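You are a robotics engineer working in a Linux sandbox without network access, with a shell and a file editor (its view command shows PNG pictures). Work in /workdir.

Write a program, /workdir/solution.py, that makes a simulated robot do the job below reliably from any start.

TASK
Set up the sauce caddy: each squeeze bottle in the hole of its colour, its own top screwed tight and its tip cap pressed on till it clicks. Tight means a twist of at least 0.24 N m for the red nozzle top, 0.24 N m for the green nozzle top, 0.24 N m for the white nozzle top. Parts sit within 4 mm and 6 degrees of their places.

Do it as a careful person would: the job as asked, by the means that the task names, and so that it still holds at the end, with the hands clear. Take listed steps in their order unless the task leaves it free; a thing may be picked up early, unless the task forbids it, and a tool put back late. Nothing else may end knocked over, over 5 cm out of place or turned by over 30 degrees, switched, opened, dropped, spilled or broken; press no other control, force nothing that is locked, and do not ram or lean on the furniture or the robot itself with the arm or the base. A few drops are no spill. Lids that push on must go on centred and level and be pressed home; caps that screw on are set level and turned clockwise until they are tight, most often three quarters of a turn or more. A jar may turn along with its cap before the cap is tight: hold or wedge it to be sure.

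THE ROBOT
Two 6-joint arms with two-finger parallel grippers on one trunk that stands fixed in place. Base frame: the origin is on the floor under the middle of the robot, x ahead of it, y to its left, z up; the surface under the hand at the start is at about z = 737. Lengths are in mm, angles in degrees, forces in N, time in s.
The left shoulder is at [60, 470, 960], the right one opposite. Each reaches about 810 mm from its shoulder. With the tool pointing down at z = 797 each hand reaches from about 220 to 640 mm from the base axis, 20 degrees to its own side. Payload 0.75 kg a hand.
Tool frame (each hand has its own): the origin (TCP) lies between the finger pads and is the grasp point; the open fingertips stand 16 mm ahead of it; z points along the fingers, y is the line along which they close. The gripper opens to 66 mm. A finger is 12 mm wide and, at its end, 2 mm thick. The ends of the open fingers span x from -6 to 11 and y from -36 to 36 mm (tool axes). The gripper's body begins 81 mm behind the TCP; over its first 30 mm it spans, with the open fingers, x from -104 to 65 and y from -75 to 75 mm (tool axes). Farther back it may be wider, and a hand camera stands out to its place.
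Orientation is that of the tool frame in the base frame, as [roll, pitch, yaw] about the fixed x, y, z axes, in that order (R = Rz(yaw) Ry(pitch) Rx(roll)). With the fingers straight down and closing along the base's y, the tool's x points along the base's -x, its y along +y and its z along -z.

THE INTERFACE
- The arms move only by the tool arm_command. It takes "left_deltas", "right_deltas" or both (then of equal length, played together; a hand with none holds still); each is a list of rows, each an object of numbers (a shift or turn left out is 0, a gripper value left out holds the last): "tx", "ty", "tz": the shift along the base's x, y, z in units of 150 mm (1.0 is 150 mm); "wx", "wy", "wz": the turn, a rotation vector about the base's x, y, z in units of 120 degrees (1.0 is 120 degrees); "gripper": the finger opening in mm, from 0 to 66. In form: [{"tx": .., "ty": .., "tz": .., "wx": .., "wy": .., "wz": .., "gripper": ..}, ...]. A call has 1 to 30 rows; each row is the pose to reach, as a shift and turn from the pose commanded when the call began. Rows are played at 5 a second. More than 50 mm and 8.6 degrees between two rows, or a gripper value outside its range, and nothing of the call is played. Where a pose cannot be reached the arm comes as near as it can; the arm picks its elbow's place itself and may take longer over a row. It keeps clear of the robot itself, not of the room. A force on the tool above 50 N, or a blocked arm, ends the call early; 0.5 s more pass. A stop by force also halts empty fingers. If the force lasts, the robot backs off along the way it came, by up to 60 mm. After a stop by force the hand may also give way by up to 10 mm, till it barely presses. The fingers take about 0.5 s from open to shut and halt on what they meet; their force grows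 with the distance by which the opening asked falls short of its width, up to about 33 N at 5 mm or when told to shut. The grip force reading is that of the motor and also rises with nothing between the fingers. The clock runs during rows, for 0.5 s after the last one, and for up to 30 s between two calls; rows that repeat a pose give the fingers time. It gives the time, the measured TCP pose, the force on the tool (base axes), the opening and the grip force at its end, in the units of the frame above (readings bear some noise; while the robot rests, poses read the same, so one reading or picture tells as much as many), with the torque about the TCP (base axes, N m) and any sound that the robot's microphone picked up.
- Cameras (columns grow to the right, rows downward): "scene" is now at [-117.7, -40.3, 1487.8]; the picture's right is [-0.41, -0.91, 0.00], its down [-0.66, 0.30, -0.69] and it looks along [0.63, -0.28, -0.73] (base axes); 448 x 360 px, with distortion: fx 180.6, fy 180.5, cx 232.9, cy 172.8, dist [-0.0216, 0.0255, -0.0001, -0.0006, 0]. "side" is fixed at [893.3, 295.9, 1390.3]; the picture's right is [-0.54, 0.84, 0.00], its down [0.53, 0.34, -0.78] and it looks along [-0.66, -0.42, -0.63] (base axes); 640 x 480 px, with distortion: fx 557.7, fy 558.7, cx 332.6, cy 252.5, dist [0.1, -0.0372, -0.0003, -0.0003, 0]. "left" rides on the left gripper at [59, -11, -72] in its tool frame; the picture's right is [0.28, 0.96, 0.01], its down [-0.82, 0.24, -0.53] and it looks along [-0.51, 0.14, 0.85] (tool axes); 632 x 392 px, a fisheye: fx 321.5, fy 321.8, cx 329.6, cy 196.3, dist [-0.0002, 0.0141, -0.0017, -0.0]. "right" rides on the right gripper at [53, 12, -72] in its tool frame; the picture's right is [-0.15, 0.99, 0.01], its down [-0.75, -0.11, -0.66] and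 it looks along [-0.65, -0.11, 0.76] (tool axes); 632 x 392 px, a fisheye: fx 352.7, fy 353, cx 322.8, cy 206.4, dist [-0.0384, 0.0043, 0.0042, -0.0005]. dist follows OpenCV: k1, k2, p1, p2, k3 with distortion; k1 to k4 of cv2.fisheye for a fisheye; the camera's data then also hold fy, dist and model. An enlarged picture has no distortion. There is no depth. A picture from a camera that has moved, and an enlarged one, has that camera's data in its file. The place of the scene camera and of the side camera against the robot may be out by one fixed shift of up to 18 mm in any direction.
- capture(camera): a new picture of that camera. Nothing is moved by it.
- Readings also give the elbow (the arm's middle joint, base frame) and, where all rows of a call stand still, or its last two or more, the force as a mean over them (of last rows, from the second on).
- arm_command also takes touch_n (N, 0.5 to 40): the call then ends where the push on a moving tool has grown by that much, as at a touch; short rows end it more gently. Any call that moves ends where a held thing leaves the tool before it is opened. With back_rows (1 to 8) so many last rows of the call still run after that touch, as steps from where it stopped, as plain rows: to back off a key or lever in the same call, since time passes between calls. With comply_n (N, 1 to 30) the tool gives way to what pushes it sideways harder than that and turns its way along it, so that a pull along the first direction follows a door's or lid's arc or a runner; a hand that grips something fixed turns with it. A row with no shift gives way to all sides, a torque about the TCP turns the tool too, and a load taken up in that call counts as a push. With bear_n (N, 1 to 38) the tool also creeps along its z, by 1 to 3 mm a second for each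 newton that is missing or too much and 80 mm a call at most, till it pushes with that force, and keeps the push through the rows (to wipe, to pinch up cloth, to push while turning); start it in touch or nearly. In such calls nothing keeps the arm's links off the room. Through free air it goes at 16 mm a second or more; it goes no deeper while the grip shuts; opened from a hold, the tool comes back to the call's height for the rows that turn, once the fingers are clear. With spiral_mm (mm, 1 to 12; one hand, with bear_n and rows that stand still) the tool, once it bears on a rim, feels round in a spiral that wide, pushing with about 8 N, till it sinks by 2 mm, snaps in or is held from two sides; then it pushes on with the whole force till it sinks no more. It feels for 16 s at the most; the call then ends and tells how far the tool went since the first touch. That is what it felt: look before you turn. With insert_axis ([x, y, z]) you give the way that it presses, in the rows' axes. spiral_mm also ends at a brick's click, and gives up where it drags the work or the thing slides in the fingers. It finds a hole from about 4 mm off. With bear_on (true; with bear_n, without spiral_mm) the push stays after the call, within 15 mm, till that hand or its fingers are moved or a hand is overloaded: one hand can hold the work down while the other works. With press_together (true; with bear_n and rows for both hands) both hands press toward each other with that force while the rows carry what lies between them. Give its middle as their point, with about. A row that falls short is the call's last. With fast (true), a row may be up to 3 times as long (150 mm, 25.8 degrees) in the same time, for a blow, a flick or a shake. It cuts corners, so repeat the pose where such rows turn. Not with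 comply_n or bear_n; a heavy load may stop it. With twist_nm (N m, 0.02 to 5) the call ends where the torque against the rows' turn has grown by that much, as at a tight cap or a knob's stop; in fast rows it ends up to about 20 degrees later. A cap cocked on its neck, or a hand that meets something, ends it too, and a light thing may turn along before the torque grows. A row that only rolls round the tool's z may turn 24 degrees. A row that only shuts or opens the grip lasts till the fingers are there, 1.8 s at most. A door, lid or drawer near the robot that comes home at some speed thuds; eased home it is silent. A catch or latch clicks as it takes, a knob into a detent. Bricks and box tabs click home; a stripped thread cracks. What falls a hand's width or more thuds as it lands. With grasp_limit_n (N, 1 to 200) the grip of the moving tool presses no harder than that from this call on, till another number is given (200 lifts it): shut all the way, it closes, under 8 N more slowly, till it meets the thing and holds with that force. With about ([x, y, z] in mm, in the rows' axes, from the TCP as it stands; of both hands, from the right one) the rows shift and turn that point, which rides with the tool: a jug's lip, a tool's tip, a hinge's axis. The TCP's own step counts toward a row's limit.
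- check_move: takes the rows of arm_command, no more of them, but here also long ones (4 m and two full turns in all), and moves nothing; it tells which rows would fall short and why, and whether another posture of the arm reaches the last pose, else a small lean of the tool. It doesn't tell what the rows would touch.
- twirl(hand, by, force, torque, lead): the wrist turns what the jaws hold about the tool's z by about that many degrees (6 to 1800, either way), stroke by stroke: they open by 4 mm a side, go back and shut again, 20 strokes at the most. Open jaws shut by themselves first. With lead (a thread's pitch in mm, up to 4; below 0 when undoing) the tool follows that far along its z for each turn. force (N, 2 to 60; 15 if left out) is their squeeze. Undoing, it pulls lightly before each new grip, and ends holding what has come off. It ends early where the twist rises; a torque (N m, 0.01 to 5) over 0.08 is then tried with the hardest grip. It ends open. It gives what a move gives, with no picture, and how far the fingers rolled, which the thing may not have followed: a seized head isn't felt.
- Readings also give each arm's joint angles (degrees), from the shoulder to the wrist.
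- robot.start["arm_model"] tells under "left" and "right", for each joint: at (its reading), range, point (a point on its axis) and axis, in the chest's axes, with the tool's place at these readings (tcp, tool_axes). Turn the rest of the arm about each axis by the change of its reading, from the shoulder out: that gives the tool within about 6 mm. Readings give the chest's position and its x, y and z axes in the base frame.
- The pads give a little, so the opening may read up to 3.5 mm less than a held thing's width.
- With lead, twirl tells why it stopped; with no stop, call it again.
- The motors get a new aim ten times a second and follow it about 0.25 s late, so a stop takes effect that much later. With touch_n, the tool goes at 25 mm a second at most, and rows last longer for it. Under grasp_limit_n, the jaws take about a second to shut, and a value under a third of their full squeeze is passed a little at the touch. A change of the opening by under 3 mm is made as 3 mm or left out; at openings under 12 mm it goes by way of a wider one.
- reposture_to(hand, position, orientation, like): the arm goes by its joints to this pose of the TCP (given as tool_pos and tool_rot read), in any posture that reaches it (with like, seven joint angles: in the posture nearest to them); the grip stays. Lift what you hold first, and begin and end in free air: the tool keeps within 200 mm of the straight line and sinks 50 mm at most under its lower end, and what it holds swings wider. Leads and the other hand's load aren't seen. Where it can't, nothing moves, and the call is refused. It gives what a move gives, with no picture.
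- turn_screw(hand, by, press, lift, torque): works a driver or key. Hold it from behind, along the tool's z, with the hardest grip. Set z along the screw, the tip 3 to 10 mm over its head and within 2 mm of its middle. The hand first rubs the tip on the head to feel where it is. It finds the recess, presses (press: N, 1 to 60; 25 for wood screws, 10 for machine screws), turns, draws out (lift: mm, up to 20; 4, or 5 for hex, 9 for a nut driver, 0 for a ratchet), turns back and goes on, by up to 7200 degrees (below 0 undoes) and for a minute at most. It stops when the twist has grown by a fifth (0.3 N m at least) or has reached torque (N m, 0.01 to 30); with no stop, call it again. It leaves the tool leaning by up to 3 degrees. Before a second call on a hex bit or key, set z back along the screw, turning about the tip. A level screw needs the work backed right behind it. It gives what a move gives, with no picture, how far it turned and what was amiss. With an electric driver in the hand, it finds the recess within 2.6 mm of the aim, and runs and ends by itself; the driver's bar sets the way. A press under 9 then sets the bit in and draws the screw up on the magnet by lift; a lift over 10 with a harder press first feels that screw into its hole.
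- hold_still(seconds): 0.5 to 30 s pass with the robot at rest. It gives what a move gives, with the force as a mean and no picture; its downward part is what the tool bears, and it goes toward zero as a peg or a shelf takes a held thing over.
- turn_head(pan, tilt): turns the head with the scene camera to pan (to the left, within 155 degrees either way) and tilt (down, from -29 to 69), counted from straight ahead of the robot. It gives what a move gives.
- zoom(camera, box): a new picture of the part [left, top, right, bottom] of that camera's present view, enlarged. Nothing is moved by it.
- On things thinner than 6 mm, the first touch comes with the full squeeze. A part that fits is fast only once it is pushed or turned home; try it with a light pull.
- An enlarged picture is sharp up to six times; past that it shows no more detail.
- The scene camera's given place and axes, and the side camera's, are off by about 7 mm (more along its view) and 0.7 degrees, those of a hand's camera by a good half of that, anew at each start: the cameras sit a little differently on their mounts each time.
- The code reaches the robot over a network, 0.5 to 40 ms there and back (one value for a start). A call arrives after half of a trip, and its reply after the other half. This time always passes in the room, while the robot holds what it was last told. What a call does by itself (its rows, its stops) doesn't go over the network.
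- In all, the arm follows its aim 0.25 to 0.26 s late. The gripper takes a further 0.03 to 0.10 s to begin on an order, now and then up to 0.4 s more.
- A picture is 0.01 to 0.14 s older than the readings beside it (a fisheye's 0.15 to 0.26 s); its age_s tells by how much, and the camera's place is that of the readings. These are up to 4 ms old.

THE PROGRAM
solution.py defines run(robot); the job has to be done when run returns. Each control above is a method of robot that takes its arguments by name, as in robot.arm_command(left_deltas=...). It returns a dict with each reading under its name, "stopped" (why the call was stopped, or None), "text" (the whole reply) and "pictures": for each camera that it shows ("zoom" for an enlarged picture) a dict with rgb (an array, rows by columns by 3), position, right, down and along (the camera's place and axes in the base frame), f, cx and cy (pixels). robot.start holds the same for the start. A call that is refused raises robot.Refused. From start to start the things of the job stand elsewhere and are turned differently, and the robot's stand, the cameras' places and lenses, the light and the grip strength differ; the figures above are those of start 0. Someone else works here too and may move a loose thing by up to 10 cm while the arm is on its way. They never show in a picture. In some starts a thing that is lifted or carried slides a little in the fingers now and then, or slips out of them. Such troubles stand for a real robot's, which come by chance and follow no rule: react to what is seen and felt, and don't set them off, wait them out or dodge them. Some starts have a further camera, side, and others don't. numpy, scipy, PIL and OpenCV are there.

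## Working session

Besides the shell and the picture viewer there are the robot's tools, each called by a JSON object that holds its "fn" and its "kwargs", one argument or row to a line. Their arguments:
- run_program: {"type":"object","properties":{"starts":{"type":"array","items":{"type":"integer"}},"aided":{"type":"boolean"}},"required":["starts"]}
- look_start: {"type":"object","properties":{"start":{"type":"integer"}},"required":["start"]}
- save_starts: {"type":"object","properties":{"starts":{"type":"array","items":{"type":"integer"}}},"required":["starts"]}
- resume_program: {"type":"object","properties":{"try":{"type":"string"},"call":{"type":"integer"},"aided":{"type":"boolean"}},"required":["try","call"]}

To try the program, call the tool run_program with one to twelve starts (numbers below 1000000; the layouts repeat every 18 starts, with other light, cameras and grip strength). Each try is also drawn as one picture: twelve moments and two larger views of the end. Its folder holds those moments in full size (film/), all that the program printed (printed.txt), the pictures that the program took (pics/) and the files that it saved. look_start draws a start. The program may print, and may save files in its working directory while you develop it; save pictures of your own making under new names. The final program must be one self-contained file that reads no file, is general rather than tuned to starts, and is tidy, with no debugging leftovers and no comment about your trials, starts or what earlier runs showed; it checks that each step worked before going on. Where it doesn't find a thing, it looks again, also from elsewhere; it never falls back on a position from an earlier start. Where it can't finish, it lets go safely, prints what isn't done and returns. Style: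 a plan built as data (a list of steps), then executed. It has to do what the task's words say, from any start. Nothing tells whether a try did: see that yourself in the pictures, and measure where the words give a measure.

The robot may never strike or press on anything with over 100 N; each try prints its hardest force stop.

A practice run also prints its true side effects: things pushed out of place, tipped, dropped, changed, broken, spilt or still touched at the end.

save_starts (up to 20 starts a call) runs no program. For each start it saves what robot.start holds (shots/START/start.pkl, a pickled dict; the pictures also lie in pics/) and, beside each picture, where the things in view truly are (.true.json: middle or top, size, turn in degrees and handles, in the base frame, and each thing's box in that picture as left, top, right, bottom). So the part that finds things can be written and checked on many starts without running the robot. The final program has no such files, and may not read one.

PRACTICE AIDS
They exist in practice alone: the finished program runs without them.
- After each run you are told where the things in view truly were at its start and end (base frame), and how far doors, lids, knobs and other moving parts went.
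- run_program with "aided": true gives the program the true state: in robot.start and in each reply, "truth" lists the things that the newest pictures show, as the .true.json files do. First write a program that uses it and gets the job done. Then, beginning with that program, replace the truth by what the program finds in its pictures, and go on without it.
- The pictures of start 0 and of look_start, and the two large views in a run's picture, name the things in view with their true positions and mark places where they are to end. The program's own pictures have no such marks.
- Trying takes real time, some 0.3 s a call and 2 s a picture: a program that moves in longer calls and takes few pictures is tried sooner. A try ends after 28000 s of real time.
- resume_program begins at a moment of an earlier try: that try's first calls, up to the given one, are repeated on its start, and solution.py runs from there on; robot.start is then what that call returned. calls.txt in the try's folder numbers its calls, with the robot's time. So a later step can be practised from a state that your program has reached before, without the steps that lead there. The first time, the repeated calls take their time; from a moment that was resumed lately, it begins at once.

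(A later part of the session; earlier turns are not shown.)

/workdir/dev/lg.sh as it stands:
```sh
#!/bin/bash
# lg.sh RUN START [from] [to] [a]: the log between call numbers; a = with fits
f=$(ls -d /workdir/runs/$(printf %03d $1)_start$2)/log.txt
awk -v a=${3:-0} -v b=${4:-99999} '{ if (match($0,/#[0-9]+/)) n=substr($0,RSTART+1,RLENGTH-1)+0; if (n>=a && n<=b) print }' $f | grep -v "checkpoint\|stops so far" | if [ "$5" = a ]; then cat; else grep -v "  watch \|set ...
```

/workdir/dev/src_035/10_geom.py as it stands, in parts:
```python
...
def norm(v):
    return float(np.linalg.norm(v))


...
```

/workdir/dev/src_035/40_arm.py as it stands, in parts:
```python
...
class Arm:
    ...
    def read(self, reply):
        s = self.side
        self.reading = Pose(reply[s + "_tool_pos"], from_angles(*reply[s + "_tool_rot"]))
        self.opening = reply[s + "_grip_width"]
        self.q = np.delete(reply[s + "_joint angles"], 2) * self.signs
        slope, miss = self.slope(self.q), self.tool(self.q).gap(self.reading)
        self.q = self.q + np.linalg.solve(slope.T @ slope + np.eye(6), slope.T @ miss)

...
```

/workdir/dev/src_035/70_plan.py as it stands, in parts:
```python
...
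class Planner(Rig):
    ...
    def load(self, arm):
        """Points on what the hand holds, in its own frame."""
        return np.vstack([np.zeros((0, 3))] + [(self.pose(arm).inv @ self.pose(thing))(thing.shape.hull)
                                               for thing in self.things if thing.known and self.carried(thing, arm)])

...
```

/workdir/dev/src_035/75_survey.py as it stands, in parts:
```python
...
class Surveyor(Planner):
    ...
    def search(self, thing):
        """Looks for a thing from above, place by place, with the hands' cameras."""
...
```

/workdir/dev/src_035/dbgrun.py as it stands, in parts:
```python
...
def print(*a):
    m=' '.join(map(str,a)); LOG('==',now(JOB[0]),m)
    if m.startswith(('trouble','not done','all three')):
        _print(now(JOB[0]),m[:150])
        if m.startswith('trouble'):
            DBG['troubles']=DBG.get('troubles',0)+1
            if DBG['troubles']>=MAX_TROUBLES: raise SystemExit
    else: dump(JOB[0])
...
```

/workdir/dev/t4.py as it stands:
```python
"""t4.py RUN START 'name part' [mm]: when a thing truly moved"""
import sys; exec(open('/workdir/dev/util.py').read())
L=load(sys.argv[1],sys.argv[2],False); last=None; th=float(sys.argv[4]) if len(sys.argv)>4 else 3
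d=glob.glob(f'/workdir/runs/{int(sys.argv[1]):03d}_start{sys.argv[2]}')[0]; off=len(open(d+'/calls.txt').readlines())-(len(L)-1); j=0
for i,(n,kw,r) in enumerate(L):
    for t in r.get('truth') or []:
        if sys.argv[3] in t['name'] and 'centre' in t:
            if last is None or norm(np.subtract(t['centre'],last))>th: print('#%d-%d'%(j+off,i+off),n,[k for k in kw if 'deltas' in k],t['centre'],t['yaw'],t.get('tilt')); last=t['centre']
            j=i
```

View /tmp/m.png

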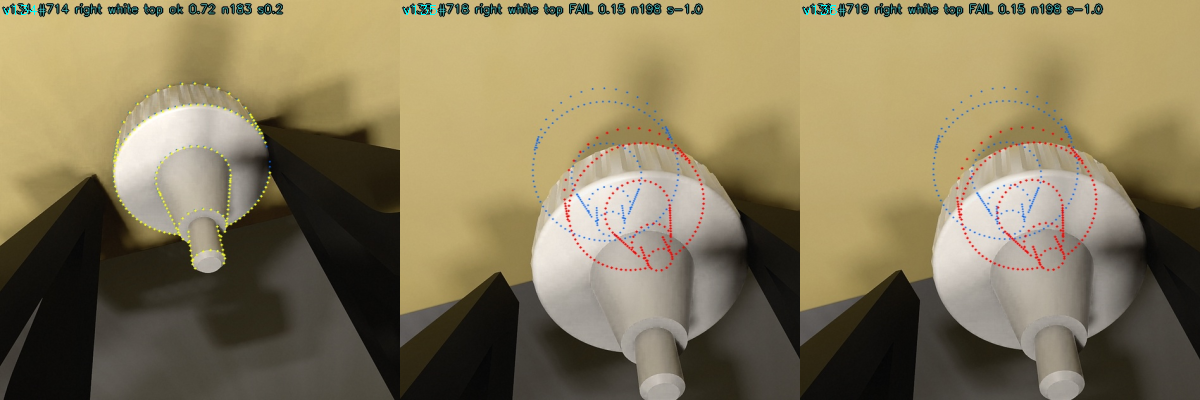

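```bash
cd /workdir && python3 dev/t4.py 35 47 'white nozzle' 3 | sed -n 10,24p; W=130 dev/lg.sh 35 47 719 760 | head -20; python3 - <<'EOF'
import glob,re,pickle
import numpy as np
for d in sorted(glob.glob('/workdir/runs/03[245]_start*')):
    t=open(d+'/log.txt').read(); out=[]
    for m in re.finditer(r'take (\w+) top \w+ .*?tilt (\d+)(.*?)(#\d+) t\d+ let_go \w+ top at (.*?)\n(.*?)\n',t,re.S):
        w=re.findall(r'top slid .* w([\d.]+)',m[3]); mv=re.search(r'moved \[(.*?)\]',m[6]); mv=np.linalg.norm([float(x) for x in mv[1].split()][:3]) if mv else -1
        z=re.findall(r'top slid .* mid \[(.*?)\]',m[3])
        if w and (mv>2.5 or float(w[0])-min(map(float,w))>.3 or float(w[0])<44): out.append((m[1],m[2],m[4],w[0],w[-1],round(mv,1),z[0].split(),z[-1].split(),'board' if abs(float(m[5].strip('[').split()[0]))>5 else 'bottle'))
    if out: print(d[14:],out)
f=open('/workdir/runs/035_start47/log.pkl','rb')
for i in range(725):
    n,kw,r=pickle.load(f)
    if i>696 and n=='arm_command': print(i,kw.get('grasp_limit_n'),[x.get('gripper') for x in kw.get('right_deltas',[])][:1],r['right_grip_width'],r['right_grip_force'],r['right_force'],r.get('heard'))
EOF
```

```text
#714-715 arm_command ['right_deltas'] [510.0, -425.0, 771.0] -169.0 0
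#715-716 arm_command ['right_deltas'] [515.0, -425.0, 771.0] -169.0 0
#716-717 arm_command ['right_deltas'] [515.0, -425.0, 828.0] -169.0 1
#727-728 arm_command ['right_deltas'] [521.0, -424.0, 829.0] -169.0 1
#728-729 arm_command ['right_deltas'] [520.0, -425.0, 883.0] -169.0 2
#729-730 arm_command ['right_deltas'] [496.0, -383.0, 770.0] -129.0 0
#797-798 arm_command ['right_deltas'] [499.0, -383.0, 795.0] -129.0 0
#799-800 arm_command ['right_deltas'] [359.0, -101.0, 931.0] -87.0 1
#803-804 arm_command ['right_deltas'] [356.0, -102.0, 911.0] -87.0 0
#806-807 arm_command ['right_deltas'] [355.0, -104.0, 904.0] -87.0 0
#818-819 arm_command ['right_deltas'] [356.0, -104.0, 895.0] -87.0 0
#873-874 arm_command ['right_deltas'] [353.0, -104.0, 893.0] -30.0 2
#915-916 arm_command ['right_deltas'] [352.0, -104.0, 890.0] 113.0 2
#951-952 arm_command ['left_deltas'] [353.0, -107.0, 889.0] 92.0 1
#1021-1022 arm_command ['right_deltas'] [356.0, -107.0, 890.0] 92.0 0
 v136 #719 right white top FAIL 0.15 n198 s-1.0 moved [4.1 -13.5 1.6 1.9 6.4 14.2] d136 0.3s
== #719 t1019 trouble: the white top is not where it should be
 #727 t1021 seek -> white top 0.38 False
 #730 arm_command None ['heard: thud']
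 #741 t1041 seek -> white top 0.64 ('face of the board', array([488., -387., 770.]), 'err [-7.9 -4. 0.5] tilt 0/0.0')
== #741 t1041 prepare the white top and cap
 #747 t1053 inspect -> white top [492. -388. 767.] ax [0. -0.01 1. ]
== #747 t1053 stand the white bottle at a work place
 #747 t1053 take white bottle left c8 q[-39. 33. 94. 43. 68. -122.] tilt 40
032_start1 [('green', '0', '#194', '44.7', '43.9', np.float64(0.3), ['3.7', '-0.1', '-6.'], ['3.5', '0.', '-5.9'], 'bottle'), ('red', '0', '#457', '43.7', '43.7', np.float64(0.5), ['1.7', '-0.1', '-5.8'], ['1.1', '0.1', '-6.1'], 'bottle')]
032_start4 [('green', '0', '#202', '43.8', '43.8', np.float64(0.2), ['4.1', '-0.1', '-5.3'], ['4.', '0.', '-5.5'], 'bottle')]
032_start6 [('green', '0', '#135', '43.8', '43.8', np.float64(0.2), ['3.6', '-0.2', '-5.2'], ['3.1', '-0.2', '-5.3'], 'bottle')]
032_start8 [('white', '0', '#705', '43.9', '43.9', np.float64(0.2), ['2.7', '0.', '-6.2'], ['2.6', '-0.', '-6.2'], 'bottle')]
034_start0 [('green', '0', '#178', '44.7', '44.1', np.float64(0.3), ['2.3', '-0.1', '-4.2'], ['3.1', '0.', '-5.6'], 'bottle')]
034_start13 [('white', '0', '#888', '43.9', '43.9', np.float64(0.2), ['4.', '0.', '-5.7'], ['3.9', '0.1', '-5.9'], 'bottle')]
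034_start15 [('white', '0', '#870', '43.7', '43.7', np.float64(0.4), ['1.6', '-0.', '-5.'], ['1.7', '0.', '-5.1'], 'bottle')]
034_start16 [('green', '0', '#334', '44.5', '44.5', np.float64(2.5), ['4.', '-0.1', '-4.5'], ['4.', '0.2', '-5.'], 'bottle')]
034_start2 [('green', '0', '#228', '44.8', '44.8', np.float64(2.5), ['2.9', '0.', '-5.2'], ['2.', '-0.', '-5.8'], 'bottle')]
035_start40 [('white', '20', '#946', '44.5', '44.2', np.float64(0.4), ['-2.3', '-0.1', '-4.5'], ['-1.6', '-0.4', '-4.3'], 'bottle')]
035_start44 [('white', '0', '#867', '44.6', '44.3', np.float64(0.4), ['2.1', '-0.2', '-5.1'], ['1.8', '-0.1', '-5.2'], 'bottle')]
035_start46 [('red', '0', '#553', '44.8', '44.3', np.float64(0.6), ['3.2', '0.1', '-4.'], ['3.', '0.', '-4.1'], 'bottle')]
035_start47 [('white', '0', '#709', '44.8', '43.8', np.float64(5.3), ['3.7', '0.', '-6.4'], ['4.7', '-0.', '-5.'], 'board')]
035_start48 [('green', '0', '#244', '43.7', '43.7', np.float64(0.3), ['2.4', '-0.2', '-5.1'], ['2.6', '0.1', '-5.3'], 'bottle'), ('white', '0', '#935', '44.8', '44.1', np.float64(0.4), ['3.2', '-0.', '-4.8'], ['2.9', '-0.1', '-4.9'], 'bottle')]
035_start52 [('green', '20', '#218', '44.3', '44.3', np.float64(2.6), ['9.4', '-0.', '-5.4'], ['8.9', '-0.', '-5.8'], 'board')]
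697 None [None] 61.8 0.0 [1.7, 2.5, 2.9] None
698 None [None] 61.8 0.0 [7.4, 9.7, -1.4] None
699 22 [0.0] 44.8 18.5 [4.6, 7.6, -0.4] None
700 None [None] 44.8 19.8 [0.8, 1.4, -6.8] None
702 None [None] 43.8 19.1 [0.8, 0.0, 5.2] None
703 None [None] 43.8 18.7 [2.3, 0.4, 4.7] None
708 None [None] 43.8 18.5 [2.0, 1.8, 4.1] None
709 None [None] 43.8 18.9 [2.9, 0.4, 3.9] None
710 200 [55.0] 54.8 0.2 [-3.4, -0.6, -1.2] None
712 8 [0.0] 44.0 9.8 [-3.6, -0.7, 0.1] None
713 200 [55.0] 55.0 0.0 [-2.9, -0.7, -1.9] None
715 8 [0.0] 44.0 9.5 [1.2, -0.6, 0.6] None
716 200 [55.0] 55.0 0.0 [2.0, -1.3, -1.6] None
717 None [None] 55.0 0.1 [-0.5, -1.2, -6.5] None
```

```bash
cd /workdir && ls dev dev/src && wc -l dev/src/*.py && cat dev/build.sh
```

```text
dev:
a1.py
a10.py
a2.py
a3.py
a4.py
a5.py
a6.py
a7.py
a8.py
a9.py
armdata.pkl
build.sh
c1.py
c2.py
c3.py
c4.py
c5.py
cad0.py
ck.py
e1.py
e10.py
e11.py
e12.py
e13.py
e14.py
e15.py
e16.py
e17.py
e2.py
e3.py
e4.py
e5.py
e6.py
e7.py
e8.py
e9.py
f1.py
fing.py
fing2.py
fing3.py
geo.py
h_map.py
lay.py
lay2.py
lg.sh
m.png
m2.png
mock.py
mock_a.txt
mock_b.txt
mockall.sh
mont.py
mounts.py
o_0_scene.png
o_0_side.png
o_10_scene.png
o_10_side.png
off.py
p1.py
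p2.py
pan.py
pans.pkl
pnp.py
replay.py
s1.py
s2.py
s3.py
sag.pkl
scene0.png
scene1.png
side0.png
side1.png
src
src_029
src_032
src_034
src_035
sub.py
t1.py
t10.py
t11.py
t12.py
t13.py
t14.py
t2.py
t3.py
t4.py
t5.py
t6.py
t7.py
t8.py
t9.py
t_stand.py
t_stand2.py
util.py
xlib.py

dev/src:
10_geom.py
20_shapes.py
30_view.py
35_find.py
40_arm.py
50_belief.py
60_rig.py
70_plan.py
75_survey.py
80_hand.py
85_fit.py
90_job.py
base0.py
dbg.py
dbgrun.py
vis0.py
   113 dev/src/10_geom.py
   187 dev/src/20_shapes.py
   249 dev/src/30_view.py
   154 dev/src/35_find.py
   107 dev/src/40_arm.py
    88 dev/src/50_belief.py
   281 dev/src/60_rig.py
   175 dev/src/70_plan.py
   254 dev/src/75_survey.py
   287 dev/src/80_hand.py
   196 dev/src/85_fit.py
   237 dev/src/90_job.py
   107 dev/src/base0.py
    66 dev/src/dbg.py
    85 dev/src/dbgrun.py
    69 dev/src/vis0.py
  2655 total
#!/bin/bash
# build.sh final | dbg [extra files...]
cd /workdir
case "$1" in
  final) cat dev/src/[1-9][0-9]_*.py > solution.py ;;
  dbg) shift; cat dev/src/[1-9][0-9]_*.py dev/src/dbg.py dev/src/dbgrun.py "$@" > solution.py ;;
esac
python3 -m py_compile solution.py && wc -l solution.py
```

```bash
cd /workdir && cat dev/src/80_hand.py
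```

```text
# ---------------------------------------------------------------- taking and putting

# heights and tilts of the fingers on the part, the point of the tool that goes there, and the openings
Grip = namedtuple("Grip", "heights tilts point opening release widths force")
GRIPS = {BOTTLE: Grip((98, 85, 70), (40, 20, 55, 70, 82, 0), (1.5, 0, 0), 66, 62, (45.5, 56), 200),
         TOP: Grip((8,), (0, 20, 35, 60, 85), (3, 0, 10), 62, 55, (40, 48), 22),
         CAP: Grip((10,), (90, 75, 60, 45), (3.2, 0, 10), 26, 24, (10, 20), 25)}
Way = namedtuple("Way", "cost arm postures")
LIFT = 25.0
EMPTY = 4.0  # fingers that are shut farther than this hold nothing


def hold_at(shape, height, R):
    """The tool in the frame of a part that it holds."""
    return Pose(height * Z, R) @ Pose(np.negative(GRIPS[shape].point))


def spins(pose, hold, step=10):
    """The tool poses that hold a round thing in one way, all about its axis."""
    level = pose @ Pose(R=rz(heading((X if abs(pose.axis[2]) > 0.95 else -Z) @ pose.R)))
    return [level @ Pose(R=rz(spin)) @ hold for spin in range(0, 360, step)]


def lowest_tip(tool, opening):
    tips = Fingers.CORNERS[-1] + Y * opening / 2
    return tool(np.r_[tips, tips * [1, -1, 1]])[:, 2].min()


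def ground(height):
    return Solid(Pose(), (-3000, -3000, 0), (3000, 3000, height - 3))


def backed(tool, distance):
    return tool + -distance * tool.axis


def withdrawn(tool, shape):
    return backed(tool, 18 + 1.2 * shape.radius) + 12 * Z


def cheapest(ways):
    return min(filter(None, ways), key=lambda way: way[0], default=None)


class Handler(Surveyor):
    """Takes things and puts them down."""

    def hull(self, thing):
        """Points on a thing and on what it carries, in its own frame."""
        return np.vstack([(self.pose(thing).inv @ self.pose(part))(part.shape.hull)
                          for part in self.things if part.known and self.carried(part, thing)])

    def holds(self, thing, any_way=False):
        """The ways to hold a thing, as (cost, tool in the thing's frame); `any_way` adds those that can't fit it."""
        grip, hull = GRIPS[thing.shape], self.hull(thing)
        holds = [(i + 3 * j, hold_at(thing.shape, height, pointing(0, tilt, roll)))
                 for (i, height), (j, tilt), roll in product(enumerate(grip.heights), enumerate(grip.tilts), (0, 180))]
        if any_way and thing.shape is CAP:
            holds += [(10, hold_at(CAP, 9, pointing(0, tilt, roll))) for tilt in (0, 25, 110, 135, 170) for roll in (0, 180)]
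            holds += [(15, hold_at(CAP, 9, pointing(0, 90, roll))) for roll in (90, -90)]
        return [(cost, hold) for cost, hold in holds if min(Solid(hold, *box).distance(hull).min() for box in Arm.BODY) > 8]

    def reach_for(self, arm, shape, pose, hold, solids):
        """The best way to come up to a part, close on it and lift it: (cost, postures) or None."""
        opening, floor, candidates = GRIPS[shape].opening, underside(shape, pose), []
        for tool in spins(pose, hold):
            short = max(0, floor + 1.2 - lowest_tip(tool, opening))
            if short < max(0, -4 * tool.axis[2]) + 1e-6:
                tool = backed(tool, short / max(-tool.axis[2], 0.1))
                candidates.append((3 * short + 40 * abs(tool.R[2, 1]),
                                   [withdrawn(tool, shape), tool, tool + LIFT * Z]))
        return self.choose(arm, candidates, solids + [ground(floor)], opening)

    def bring_to(self, arm, shape, hold, seat, depth, solids, near=None):
        """The best way to bring a held part over its seat, lower it and draw back: (cost, postures) or None."""
        candidates = [(40 * abs(tool.R[2, 1]), [tool + (depth + LIFT) * Z, tool, withdrawn(tool, shape)])
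                      for tool in spins(seat, hold)]
        return self.choose(arm, candidates, solids, GRIPS[shape].release, near=near)

    def ways(self, arm, thing, seat=None, depth=0.0, any_way=False, more=(), without=()):
        """The ways in which an arm can take a thing and then bring it to a seat."""
        solids = self.obstacles(arm, [thing, *self.idle(), *without]) + list(more)
        for cost, hold in self.holds(thing, any_way):
            there = self.reach_for(arm, thing.shape, self.pose(thing), hold, solids)
            on = there and (self.bring_to(arm, thing.shape, hold, seat, depth, solids, there[1][1]) if seat else there)
            if on:
                yield Way(cost + there[0] + on[0], arm, there[1])

    def take(self, thing, way):
        """Closes a hand on a thing."""
        arm, grip, planned, middle = way.arm, GRIPS[thing.shape], self.pose(thing), self.middle(thing)
        self.make_room(arm)
        self.grip(arm, grip.opening)
        self.travel(arm, way.postures[0])
        self.find_again(arm, thing)
        now, shift = self.pose(thing), self.middle(thing) - middle
        if norm(shift) > 15:
            raise Trouble(f"the {thing.name} has moved")
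        goal = arm.tool(way.postures[1]).turned(swing(planned.axis, now.axis), middle) + shift
        goal = goal + max(0, underside(thing.shape, now) + 1.2 - lowest_tip(goal, grip.opening)) * Z
        self.glide(arm, backed(goal, 3), step=10)
        self.settle(arm, goal, 1.0, 1.2, 1.5)
        self.relax(arm)
        self.grip(arm, 0, grasp_limit_n=grip.force)
        self.expect_width(arm, thing)
        self.hand_over(thing, arm, 1.5, 3)
        thing.losses = 0

    def expect_width(self, arm, thing):
        least, most = GRIPS[thing.shape].widths
        if not least < arm.opening < most:
            raise Trouble(f"the {thing.name} is not rightly between the fingers")

    def check_hold(self, arm, thing):
        """Measures how a thing sits in the fingers; gives how far it has slid."""
        before = self.belief[thing]
        self.unsettle(thing, 1, 2)
        if arm.opening < EMPTY or not (self.sight(arm, thing, least=0.58) or self.find_slid(arm, thing)):
            raise Trouble(f"the {thing.name} has slipped")
        self.expect_width(arm, thing)
        return norm(self.belief[thing].p - before.p) + angle(self.belief[thing].axis, before.axis)

    def find_slid(self, arm, thing):
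        """Measures a held thing that may have slid down or swung."""
        shape, covers = self.figure(thing), self.covers(thing, arm)
        view = self.picture(arm, self.middle(thing), shape.reach + 20)

        def score(drop):
            return locate(view, shape, thing.colour, self.pose(thing) + -drop * Z, 16 * np.eye(6), covers).score

        drop = max(np.arange(0, shape.height / 2, 10), key=lambda drop: score(drop) - 0.05 * (drop > 0))
        self.belief.nudge(thing, np.r_[-drop * Z @ self.pose(arm).R, 0, 0, 0])
        for shift, tilt, least in (3, 6, 0.55), (thing.shape.size / 10, 15, 0.45):
            self.unsettle(thing, shift, tilt)
            if self.check(view, thing, least=least):
                return True
        return False

    def fetch(self, thing, arms, seat, depth=0.0, any_way=False):
        """Takes a thing and brings it over a seat; gives the arm that did it, or None if none of them can."""
        way = cheapest(way for arm in arms for way in self.ways(arm, thing, seat, depth, any_way))
        if way:
            self.take(thing, way)
            self.lift(way.arm, thing)
            self.carry(way.arm, thing, seat, depth)
            return way.arm

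    def clearance(self, thing):
        """How high a thing is over the caddy's plate or, beside the caddy, over the board."""
        over_caddy = (np.abs(self.relative(thing, self.caddy).p[:2]) < (135, 52)).all()
        return underside(thing.shape, self.relative(thing, self.floor)) - CADDY.PLATE * over_caddy

    def raise_up(self, thing):
        self.glide(thing.parent, self.pose(thing.parent) + (LIFT - min(0, self.clearance(thing))) * Z, step=12)

    def lift(self, arm, thing):
        """Raises a held thing clear of what it stood on or in."""
        for _ in range(3):
            self.raise_up(thing)
            self.check_hold(arm, thing)
            if self.clearance(thing) > LIFT / 2:
                return

    def carry(self, arm, thing, seat, depth):
        """Brings a held thing over a seat."""
        for _ in range(3):
            way = self.bring_to(arm, thing.shape, self.belief[thing].inv, seat + 2 * Z, depth, self.obstacles(arm),
                                self.posture(arm))
            if way is None:
                break
            self.travel(arm, way[1][0])
            if self.check_hold(arm, thing) < 10:
                return
        raise Trouble(f"the {thing.name} sits badly in the fingers")

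    def carrying(self, thing, place, axis):
        """The tool pose that brings a held thing's origin to a place and its axis into a direction."""
        pose = self.pose(thing)
        return self.pose(thing.parent).turned(swing(pose.axis, axis), pose.p) + (place - pose.p)

    def let_go(self, thing, parent):
        """Opens the hand and draws it back."""
        arm = thing.parent
        opening = min(66, max(GRIPS[thing.shape].release, arm.opening + 11))
        point = self.belief[thing].inv(GRIPS[thing.shape].point)
        self.hand_over(thing, parent)
        self.relax(arm, opening, grasp_limit_n=200)
        for _ in range(2):
            self.unsettle(thing, 2, 2)
            if not self.sight(arm, thing) or abs(self.relative(thing, arm)(point)[1]) < 3.3:
                break
            self.grip(arm, 0, grasp_limit_n=8)  # a light grip frees what clings to one finger
            self.grip(arm, opening, grasp_limit_n=200)
        self.glide(arm, withdrawn(self.pose(arm), thing.shape), step=12)

    def leave(self, thing):
        """Lets go of a thing that stands or lies on the board."""
        arm, pose = thing.parent, self.pose(thing)
        self.let_go(thing, self.floor)
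        pose = resting(thing.shape, settled(thing.shape, pose.axis), support(self.board, pose(thing.shape.middle)))
        self.place(thing, self.floor, self.pose(self.floor).inv @ pose, [5, 5, 0.5, 0.3, 0.3, 10])
        return arm

    def set_down(self, thing, seat, wary=True):
        """Lowers a thing that is held over a place on the board, and leaves it there."""
        arm = thing.parent
        self.glide(arm, self.carrying(thing, seat.p + 5 * Z, seat.axis), step=5)
        if wary and self.pose(thing).p[2] > seat.p[2] + 11:
            raise Trouble(f"something lies under the {thing.name}")
        self.settle(arm, self.carrying(thing, seat.p + 4 * Z, seat.axis), 4, 2, 1.5, Z, self.belief[thing].p, tries=2)
        gap = underside(thing.shape, self.pose(thing)) - underside(thing.shape, seat)
        self.glide(arm, self.pose(arm) + -(gap + 1.5) * Z, step=3)
        self.find_again(self.leave(thing), thing, 0.3, 0.2)

    def free_places(self, thing, cost):
        """Places on the board with room round them, the cheapest first."""
        points = level_grid(self.board, BOARD[0] - 35, BOARD[1] - 35, 22).reshape(-1, 3)
        room = np.min([Solid(self.pose(other), *solid, pad=80 * (other in self.missed)).distance(points + 10 * Z)
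                       for other in self.things if other.known and not self.carried(other, thing)
                       for solid in other.shape.solids], 0)
        ranked = [(cost(point) + max(0, 110 - space) / 8 + self.whim * self.chance.random(), point)
                  for point, space in zip(points, room) if space > thing.shape.radius + 22]
        return [point for total, point in sorted(ranked, key=lambda item: item[0]) if total < math.inf]

    def seat_at(self, thing, point, arm):
        """How a part is best left at a point: upright, or a cap on its side as the arm meets it now."""
        if thing.shape is not CAP:
            return Pose(point, self.board.R)
        swivel = heading(point - arm.shoulder) - heading(self.middle(thing) - arm.shoulder)
        return resting(CAP, rz(heading(self.pose(thing).axis) + swivel) @ ry(90), point)

    def takers(self, thing, without=()):
        return [arm for arm in self.arms if next(self.ways(arm, thing, any_way=True, without=without), None)]

    def get_at(self, thing):
        """The arms that can take a thing. What lies in their way is looked at from near, and moved if need be."""
        arms = self.takers(thing)
        others = [other for other in self.things[1:] if other.known and other.parent is self.floor and other is not thing]
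        for other in sorted(others, key=lambda other: norm(self.middle(other) - self.middle(thing)))[:3]:
            if not arms and self.takers(thing, [other]):
                self.inspect(other)
                if not self.takers(thing) and self.takers(other):
                    self.shift(other, self.nearest_arm(self.middle(other)))
                arms = self.takers(thing)
        if not arms:
            raise Trouble(f"neither hand can get at the {thing.name}")
        return arms

    def shift(self, thing, toward):
        """Moves a thing to a free place where an arm takes it with ease."""
        if not thing.inspected and thing.shape is not BOTTLE:
            self.inspect(thing)
        arms = self.get_at(thing)

        def cost(point):
            spans = {arm: norm((point - arm.shoulder)[:2]) for arm in self.arms}
            return abs(spans[toward] - 420) / 20 + max(0, 900 - spans[self.other(toward)]) / 15 \
                + min((max(0, spans[arm] - 570) / 5 for arm in arms), default=0)

        for point, arm in product(self.free_places(thing, cost)[:40], arms):
            seat = self.seat_at(thing, point, arm)
            if self.fetch(thing, [arm], seat, any_way=True):
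                return self.set_down(thing, seat)
        raise Trouble(f"there is no place to move the {thing.name} to")

    def put_away(self, thing):
        """Frees the hand that holds a thing."""
        arm = thing.parent
        with suppress(Trouble):
            self.check_hold(arm, thing)
        if arm.opening < EMPTY:
            self.hand_over(thing, self.floor)
            self.belief.nudge(thing, np.r_[-max(0, self.clearance(thing)) * Z, 0, 0, 0])
            return self.miss(thing)
        if underside(thing.shape, self.relative(thing, self.floor)) < 6:
            return self.leave(thing)
        self.raise_up(thing)
        for point in self.free_places(thing, lambda point: abs(norm((point - self.middle(thing))[:2]) - 80) / 8)[:60]:
            seat = self.seat_at(thing, point, arm)
            way = self.bring_to(arm, thing.shape, self.belief[thing].inv, seat + 2 * Z, 0, self.obstacles(arm),
                                self.posture(arm))
            if way:
                self.travel(arm, way[1][0])
                return self.set_down(thing, seat, wary=False)
        raise Trouble(f"there is no place to put the {thing.name} down")
```

```bash
cd /workdir && cat dev/src/85_fit.py
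```

```text
# ---------------------------------------------------------------- putting the parts together

PITCH, STROKE, OVERRUN = 4.0, 160.0, 45.0
BLUR = 3.5  # how far the height of a top on its bottle may be misjudged
UPRIGHT = 3.0  # the most that a bottle may lean while it is worked on
SNUG, TIGHT, FIRM = 0.12, 0.34, 0.45  # N m as read at the wrist: the first drag, the least that counts, the aim
# into a hole: the bottle's foot toward the robot, its height over the plate and its lean
ENTRY = [(-4, 6, 6), (-4, 2, 6), (-4, -2, 6), (-4, -3, 6), (-2, -3.5, 6), (0, -4, 6), (1.5, -5, 6), (3, -6, 5.5),
         (2.5, -8, 4), (1.5, -11, 2), (0, -14, 0), (0, -18, 0)]


class Fitter(Handler):
    """Sets, screws, presses and inserts."""

    def sits_on(self, thing, base, height):
        """Whether a part sits straight on its base, at most that high."""
        pose = self.relative(thing, base)
        return norm(pose.p[:2]) < 2.5 and angle(pose.axis, Z) < 10 and pose.p[2] < height

    def set_on(self, thing, base):
        """Lowers a held top or cap onto its base and leaves it there."""
        arm, joint = thing.parent, JOINTS[thing.shape]

        def goal(height, offset=np.zeros(3)):
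            return self.carrying(thing, self.pose(base)(height * Z) + offset, self.pose(base).axis)

        for attempt in range(7):
            self.glide(arm, goal(joint.mouth + 9))
            self.check_hold(arm, thing)
            if self.in_view(arm, base, self.posture(arm)) > 35:
                self.find_whole(arm, base, 0.5)
            self.settle(arm, goal(joint.mouth + 2.5), joint.slack, 1.5, 1.5, Z, self.belief[thing].p, tries=8)
            feel = [goal(joint.mouth - 3, (1 + attempt % 4 / 2) * rz(phi) @ X) for phi in range(0, 361, 60) if attempt]
            self.trace(arm, [goal(joint.mouth - 1), goal(joint.mouth - 3), *feel, goal(joint.rest - 1)])
            self.check_hold(arm, thing)
            if self.sits_on(thing, base, joint.mouth - 3):
                break
        else:
            raise Trouble(f"the {thing.name} doesn't go onto the {base.name}")
        if not self.sits_on(thing, base, joint.rest + 1):
            self.glide(arm, goal(joint.rest - 1), step=3)
        self.let_go(thing, base)
        self.find_whole(arm, thing, 0.5)
        self.sight(arm, base)
        if not self.sits_on(thing, base, joint.mouth - 2):
            raise Trouble(f"the {thing.name} doesn't sit on the {base.name}")
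        self.place(thing, base, Pose(joint.rest * Z), [0.4, 0.4, 1, 1, 1, 1])

    def from_above(self, arm, pose, hold, solids, opening, rolls):
        """A posture a little over a part, from which the hand can come down on it and roll; or None."""
        way = self.choose(arm, [(0, [tool + 30 * Z, tool]) for tool in spins(pose, hold)], solids, opening)
        if way and self.room(arm, [np.r_[q[:5], roll] for q in way[1] for roll in rolls], solids, opening).min() > 3:
            return np.r_[way[1][0][:5], rolls[0]]

    def screw_start(self, arm, pose, solids):
        rolls = 20 * arm.sign - 100 + np.linspace(0, STROKE + OVERRUN, 12)
        return self.from_above(arm, pose, Pose(15 * Z, pointing(0, 0)), solids, 60, rolls)

    def press_start(self, arm, pose, solids):
        return self.from_above(arm, pose, Pose((CAP.height + 16) * Z, pointing(0, 0)), solids, 30, [0])

    def screw(self, arm, top):
        """Turns a top clockwise, stroke by stroke, till it is down and tight."""
        bottle, joint = top.parent, JOINTS[TOP]
        start = self.screw_start(arm, self.pose(top), self.obstacles(arm, [top]))
        if start is None:
            raise Trouble(f"the {top.name} can't be turned where it is")
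        self.grip(arm, 60)
        self.travel(arm, start)
        twist = 0.0
        for _ in range(10):
            self.unsettle(top, [0.1, 0.1, 0.7], 0.3)
            self.find_whole(arm, top, 0.7)
            if twist > TIGHT or angle(self.pose(top).axis, Z) > 2 * UPRIGHT:
                break
            pose, tool = self.pose(top), self.pose(arm)
            goal = Pose(pose(16 * Z), swing(tool.axis, -self.pose(bottle).axis) @ tool.R)
            if norm(goal.p - tool.p) > 8:
                self.glide(arm, goal + Z)
            self.settle(arm, goal, 0.9, 2.5, 1.0, tries=5)
            twist = self.stroke(arm, top)
            self.roll(arm, start[5] - arm.q[5])
        self.glide(arm, self.pose(arm) + 45 * Z, step=12)
        if twist <= TIGHT or not self.sits_on(top, bottle, joint.home + BLUR):
            raise Trouble(f"the {top.name} doesn't get tight")
        self.place(top, bottle, Pose(joint.home * Z), [0.15, 0.15, 1, 0.2, 0.2, 1])
        top.fastened = True

    def stroke(self, arm, top):
        """Grips a top, turns it in steps that shorten as it drags, and lets go; gives the greatest twist."""
        self.relax(arm)
        self.grip(arm, 0, grasp_limit_n=200)
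        self.expect_width(arm, top)
        start, width, twists = arm.q[5], arm.opening, [self.roll(arm, 2, push=8)]
        while twists[-1] < FIRM and arm.q[5] - start < STROKE + (OVERRUN if twists[-1] > SNUG else -10):
            slipping = sum(twist > 2 * SNUG for twist in twists) > 14 or arm.opening < width - 1.5
            if slipping or len(twists) > 45:
                break
            twists.append(self.roll(arm, np.interp(twists[-1], [SNUG, 2 * SNUG], [5, 2], left=12)))
        height = self.belief[top].p[2] - JOINTS[TOP].home
        self.belief.nudge(top, np.r_[-min((arm.q[5] - start) * PITCH / 360, height) * Z, 0, 0, 0])
        self.grip(arm, 60)
        self.relax(arm)
        return max(twists)

    def press(self, arm, cap):
        """Presses a cap home with the shut fingertips."""
        top, joint = cap.parent, JOINTS[CAP]
        start = self.press_start(arm, self.pose(cap), self.obstacles(arm, [cap]))
        if start is None:
            raise Trouble(f"the {cap.name} can't be pressed where it is")

        def over(gap):
            return Pose(self.pose(cap)((CAP.height + gap) * Z), arm.tool(start).R) @ Pose([-3.6, 0, -16])

        self.grip(arm, 30)
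        self.travel(arm, start)
        self.find_whole(arm, top, 0.5)
        self.find_again(arm, cap, 0.3, 1)
        self.glide(arm, over(7))
        self.grip(arm, 2)
        self.settle(arm, over(2), 1, 1.5, 1.5)
        clicks = self.clicks
        self.glide(arm, over(-2))
        force = self.push(arm, 36, lambda: self.clicks > clicks)
        self.glide(arm, self.pose(arm) + 25 * Z)
        self.grip(arm, 40)
        self.find_whole(arm, top, 1)
        self.find_again(arm, cap, 1, 1)
        most = joint.rest + 0.5 if self.clicks > clicks else (joint.rest + joint.home) / 2 * (force > 30)
        if not self.sits_on(cap, top, most):
            raise Trouble(f"the {cap.name} doesn't click")
        self.place(cap, top, Pose(joint.home * Z), [0.15, 0.15, 0.3, 0.5, 0.5, 1])
        cap.fastened = True

    def push(self, arm, most, enough):
        """Pushes down harder and harder till it is enough, and eases off again; gives the last force."""
        q, rest, height = arm.q, arm.aim, arm.reading.p[2]
        last, felt = arm.tool(rest), [0.0]
        for force in range(6, most + 22, 3):
            aim = arm.tool(rest + arm.strain(q, -force * Z))
            reply = self.command(arm, [last.gap(aim)] * 2)
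            last, felt = aim, [felt[-1], reply[arm.side + "_force"][2]]
            if reply["stopped"] or enough() or np.mean(felt) > most or arm.reading.p[2] < height - 8:
                break
        if not reply["stopped"]:
            self.command(arm, [last.gap(arm.tool(rest)) * share for share in (0.5, 1, 1)])
        arm.lead = np.zeros(6)
        return np.mean(felt)

    def peer(self, arm, thing):
        """Moves a hand aside till its camera sees a thing past what it holds, and measures the thing."""
        paths = [self.line(arm, self.posture(arm), self.pose(arm) + rz(phi) @ [far, 0, up], 15)
                 for (far, up), phi in product(((85, 15), (50, 30), (10, 60)), range(0, 360, 30))]
        solids, load, planned = self.obstacles(arm), self.load(arm), self.pose(thing)
        paths = [path for path in paths if path and self.room(arm, path, solids, load=load).min() > 10]
        if paths:
            self.follow(arm, max(paths, key=lambda path: min(90, self.in_view(arm, thing, path[-1])) - 3 * len(path)))
        if self.in_view(arm, thing, self.posture(arm)) > 30:
            self.find_again(arm, thing, [1, 1, 0.1], 0.2)
        if norm(self.pose(thing).p - planned.p) > 15:
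            raise Trouble(f"the {thing.name} has moved")

    def insert(self, bottle):
        """Leans a held bottle's foot into its hole, rights it and lowers it to the bottom."""
        arm = bottle.parent
        toward = unit((arm.shoulder - self.pose(arm).p) * [1, 1, 0])

        def goal(shift, height, lean):
            return self.carrying(bottle, self.hole(bottle).p + shift * toward + height * Z,
                                 unit(Z + math.tan(math.radians(lean)) * toward))

        for _ in range(4):
            self.glide(arm, goal(0, LIFT, 0), step=10)
            self.peer(arm, self.caddy)
            self.check_hold(arm, bottle)
            self.glide(arm, goal(0, LIFT, 0), step=12)
            self.glide(arm, goal(-4, 9, 6), step=6)
            self.check_hold(arm, bottle)
            self.sight(arm, self.caddy)
            self.settle(arm, goal(*ENTRY[0]), 1.2, 2, 1.5, Z, self.belief[bottle].p, tries=3)
            self.trace(arm, [goal(*point) for point in ENTRY[1:]])
            self.check_hold(arm, bottle)
            if self.in_hole(bottle, -5):
                break
        else:
            raise Trouble(f"the {bottle.name} doesn't go into its hole")
        self.glide(arm, goal(0, -HOLE_DEPTH - 1, 0), step=5)
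        self.let_go(bottle, self.caddy)
        self.unsettle(self.caddy, [1.5, 1.5, 0], [0, 0, 0.5])
        self.find_again(arm, bottle, 1.5, 1)
        self.sight(arm, self.caddy)
        if not self.stowed(bottle):
            raise Trouble(f"the {bottle.name} doesn't stand in its hole")
```

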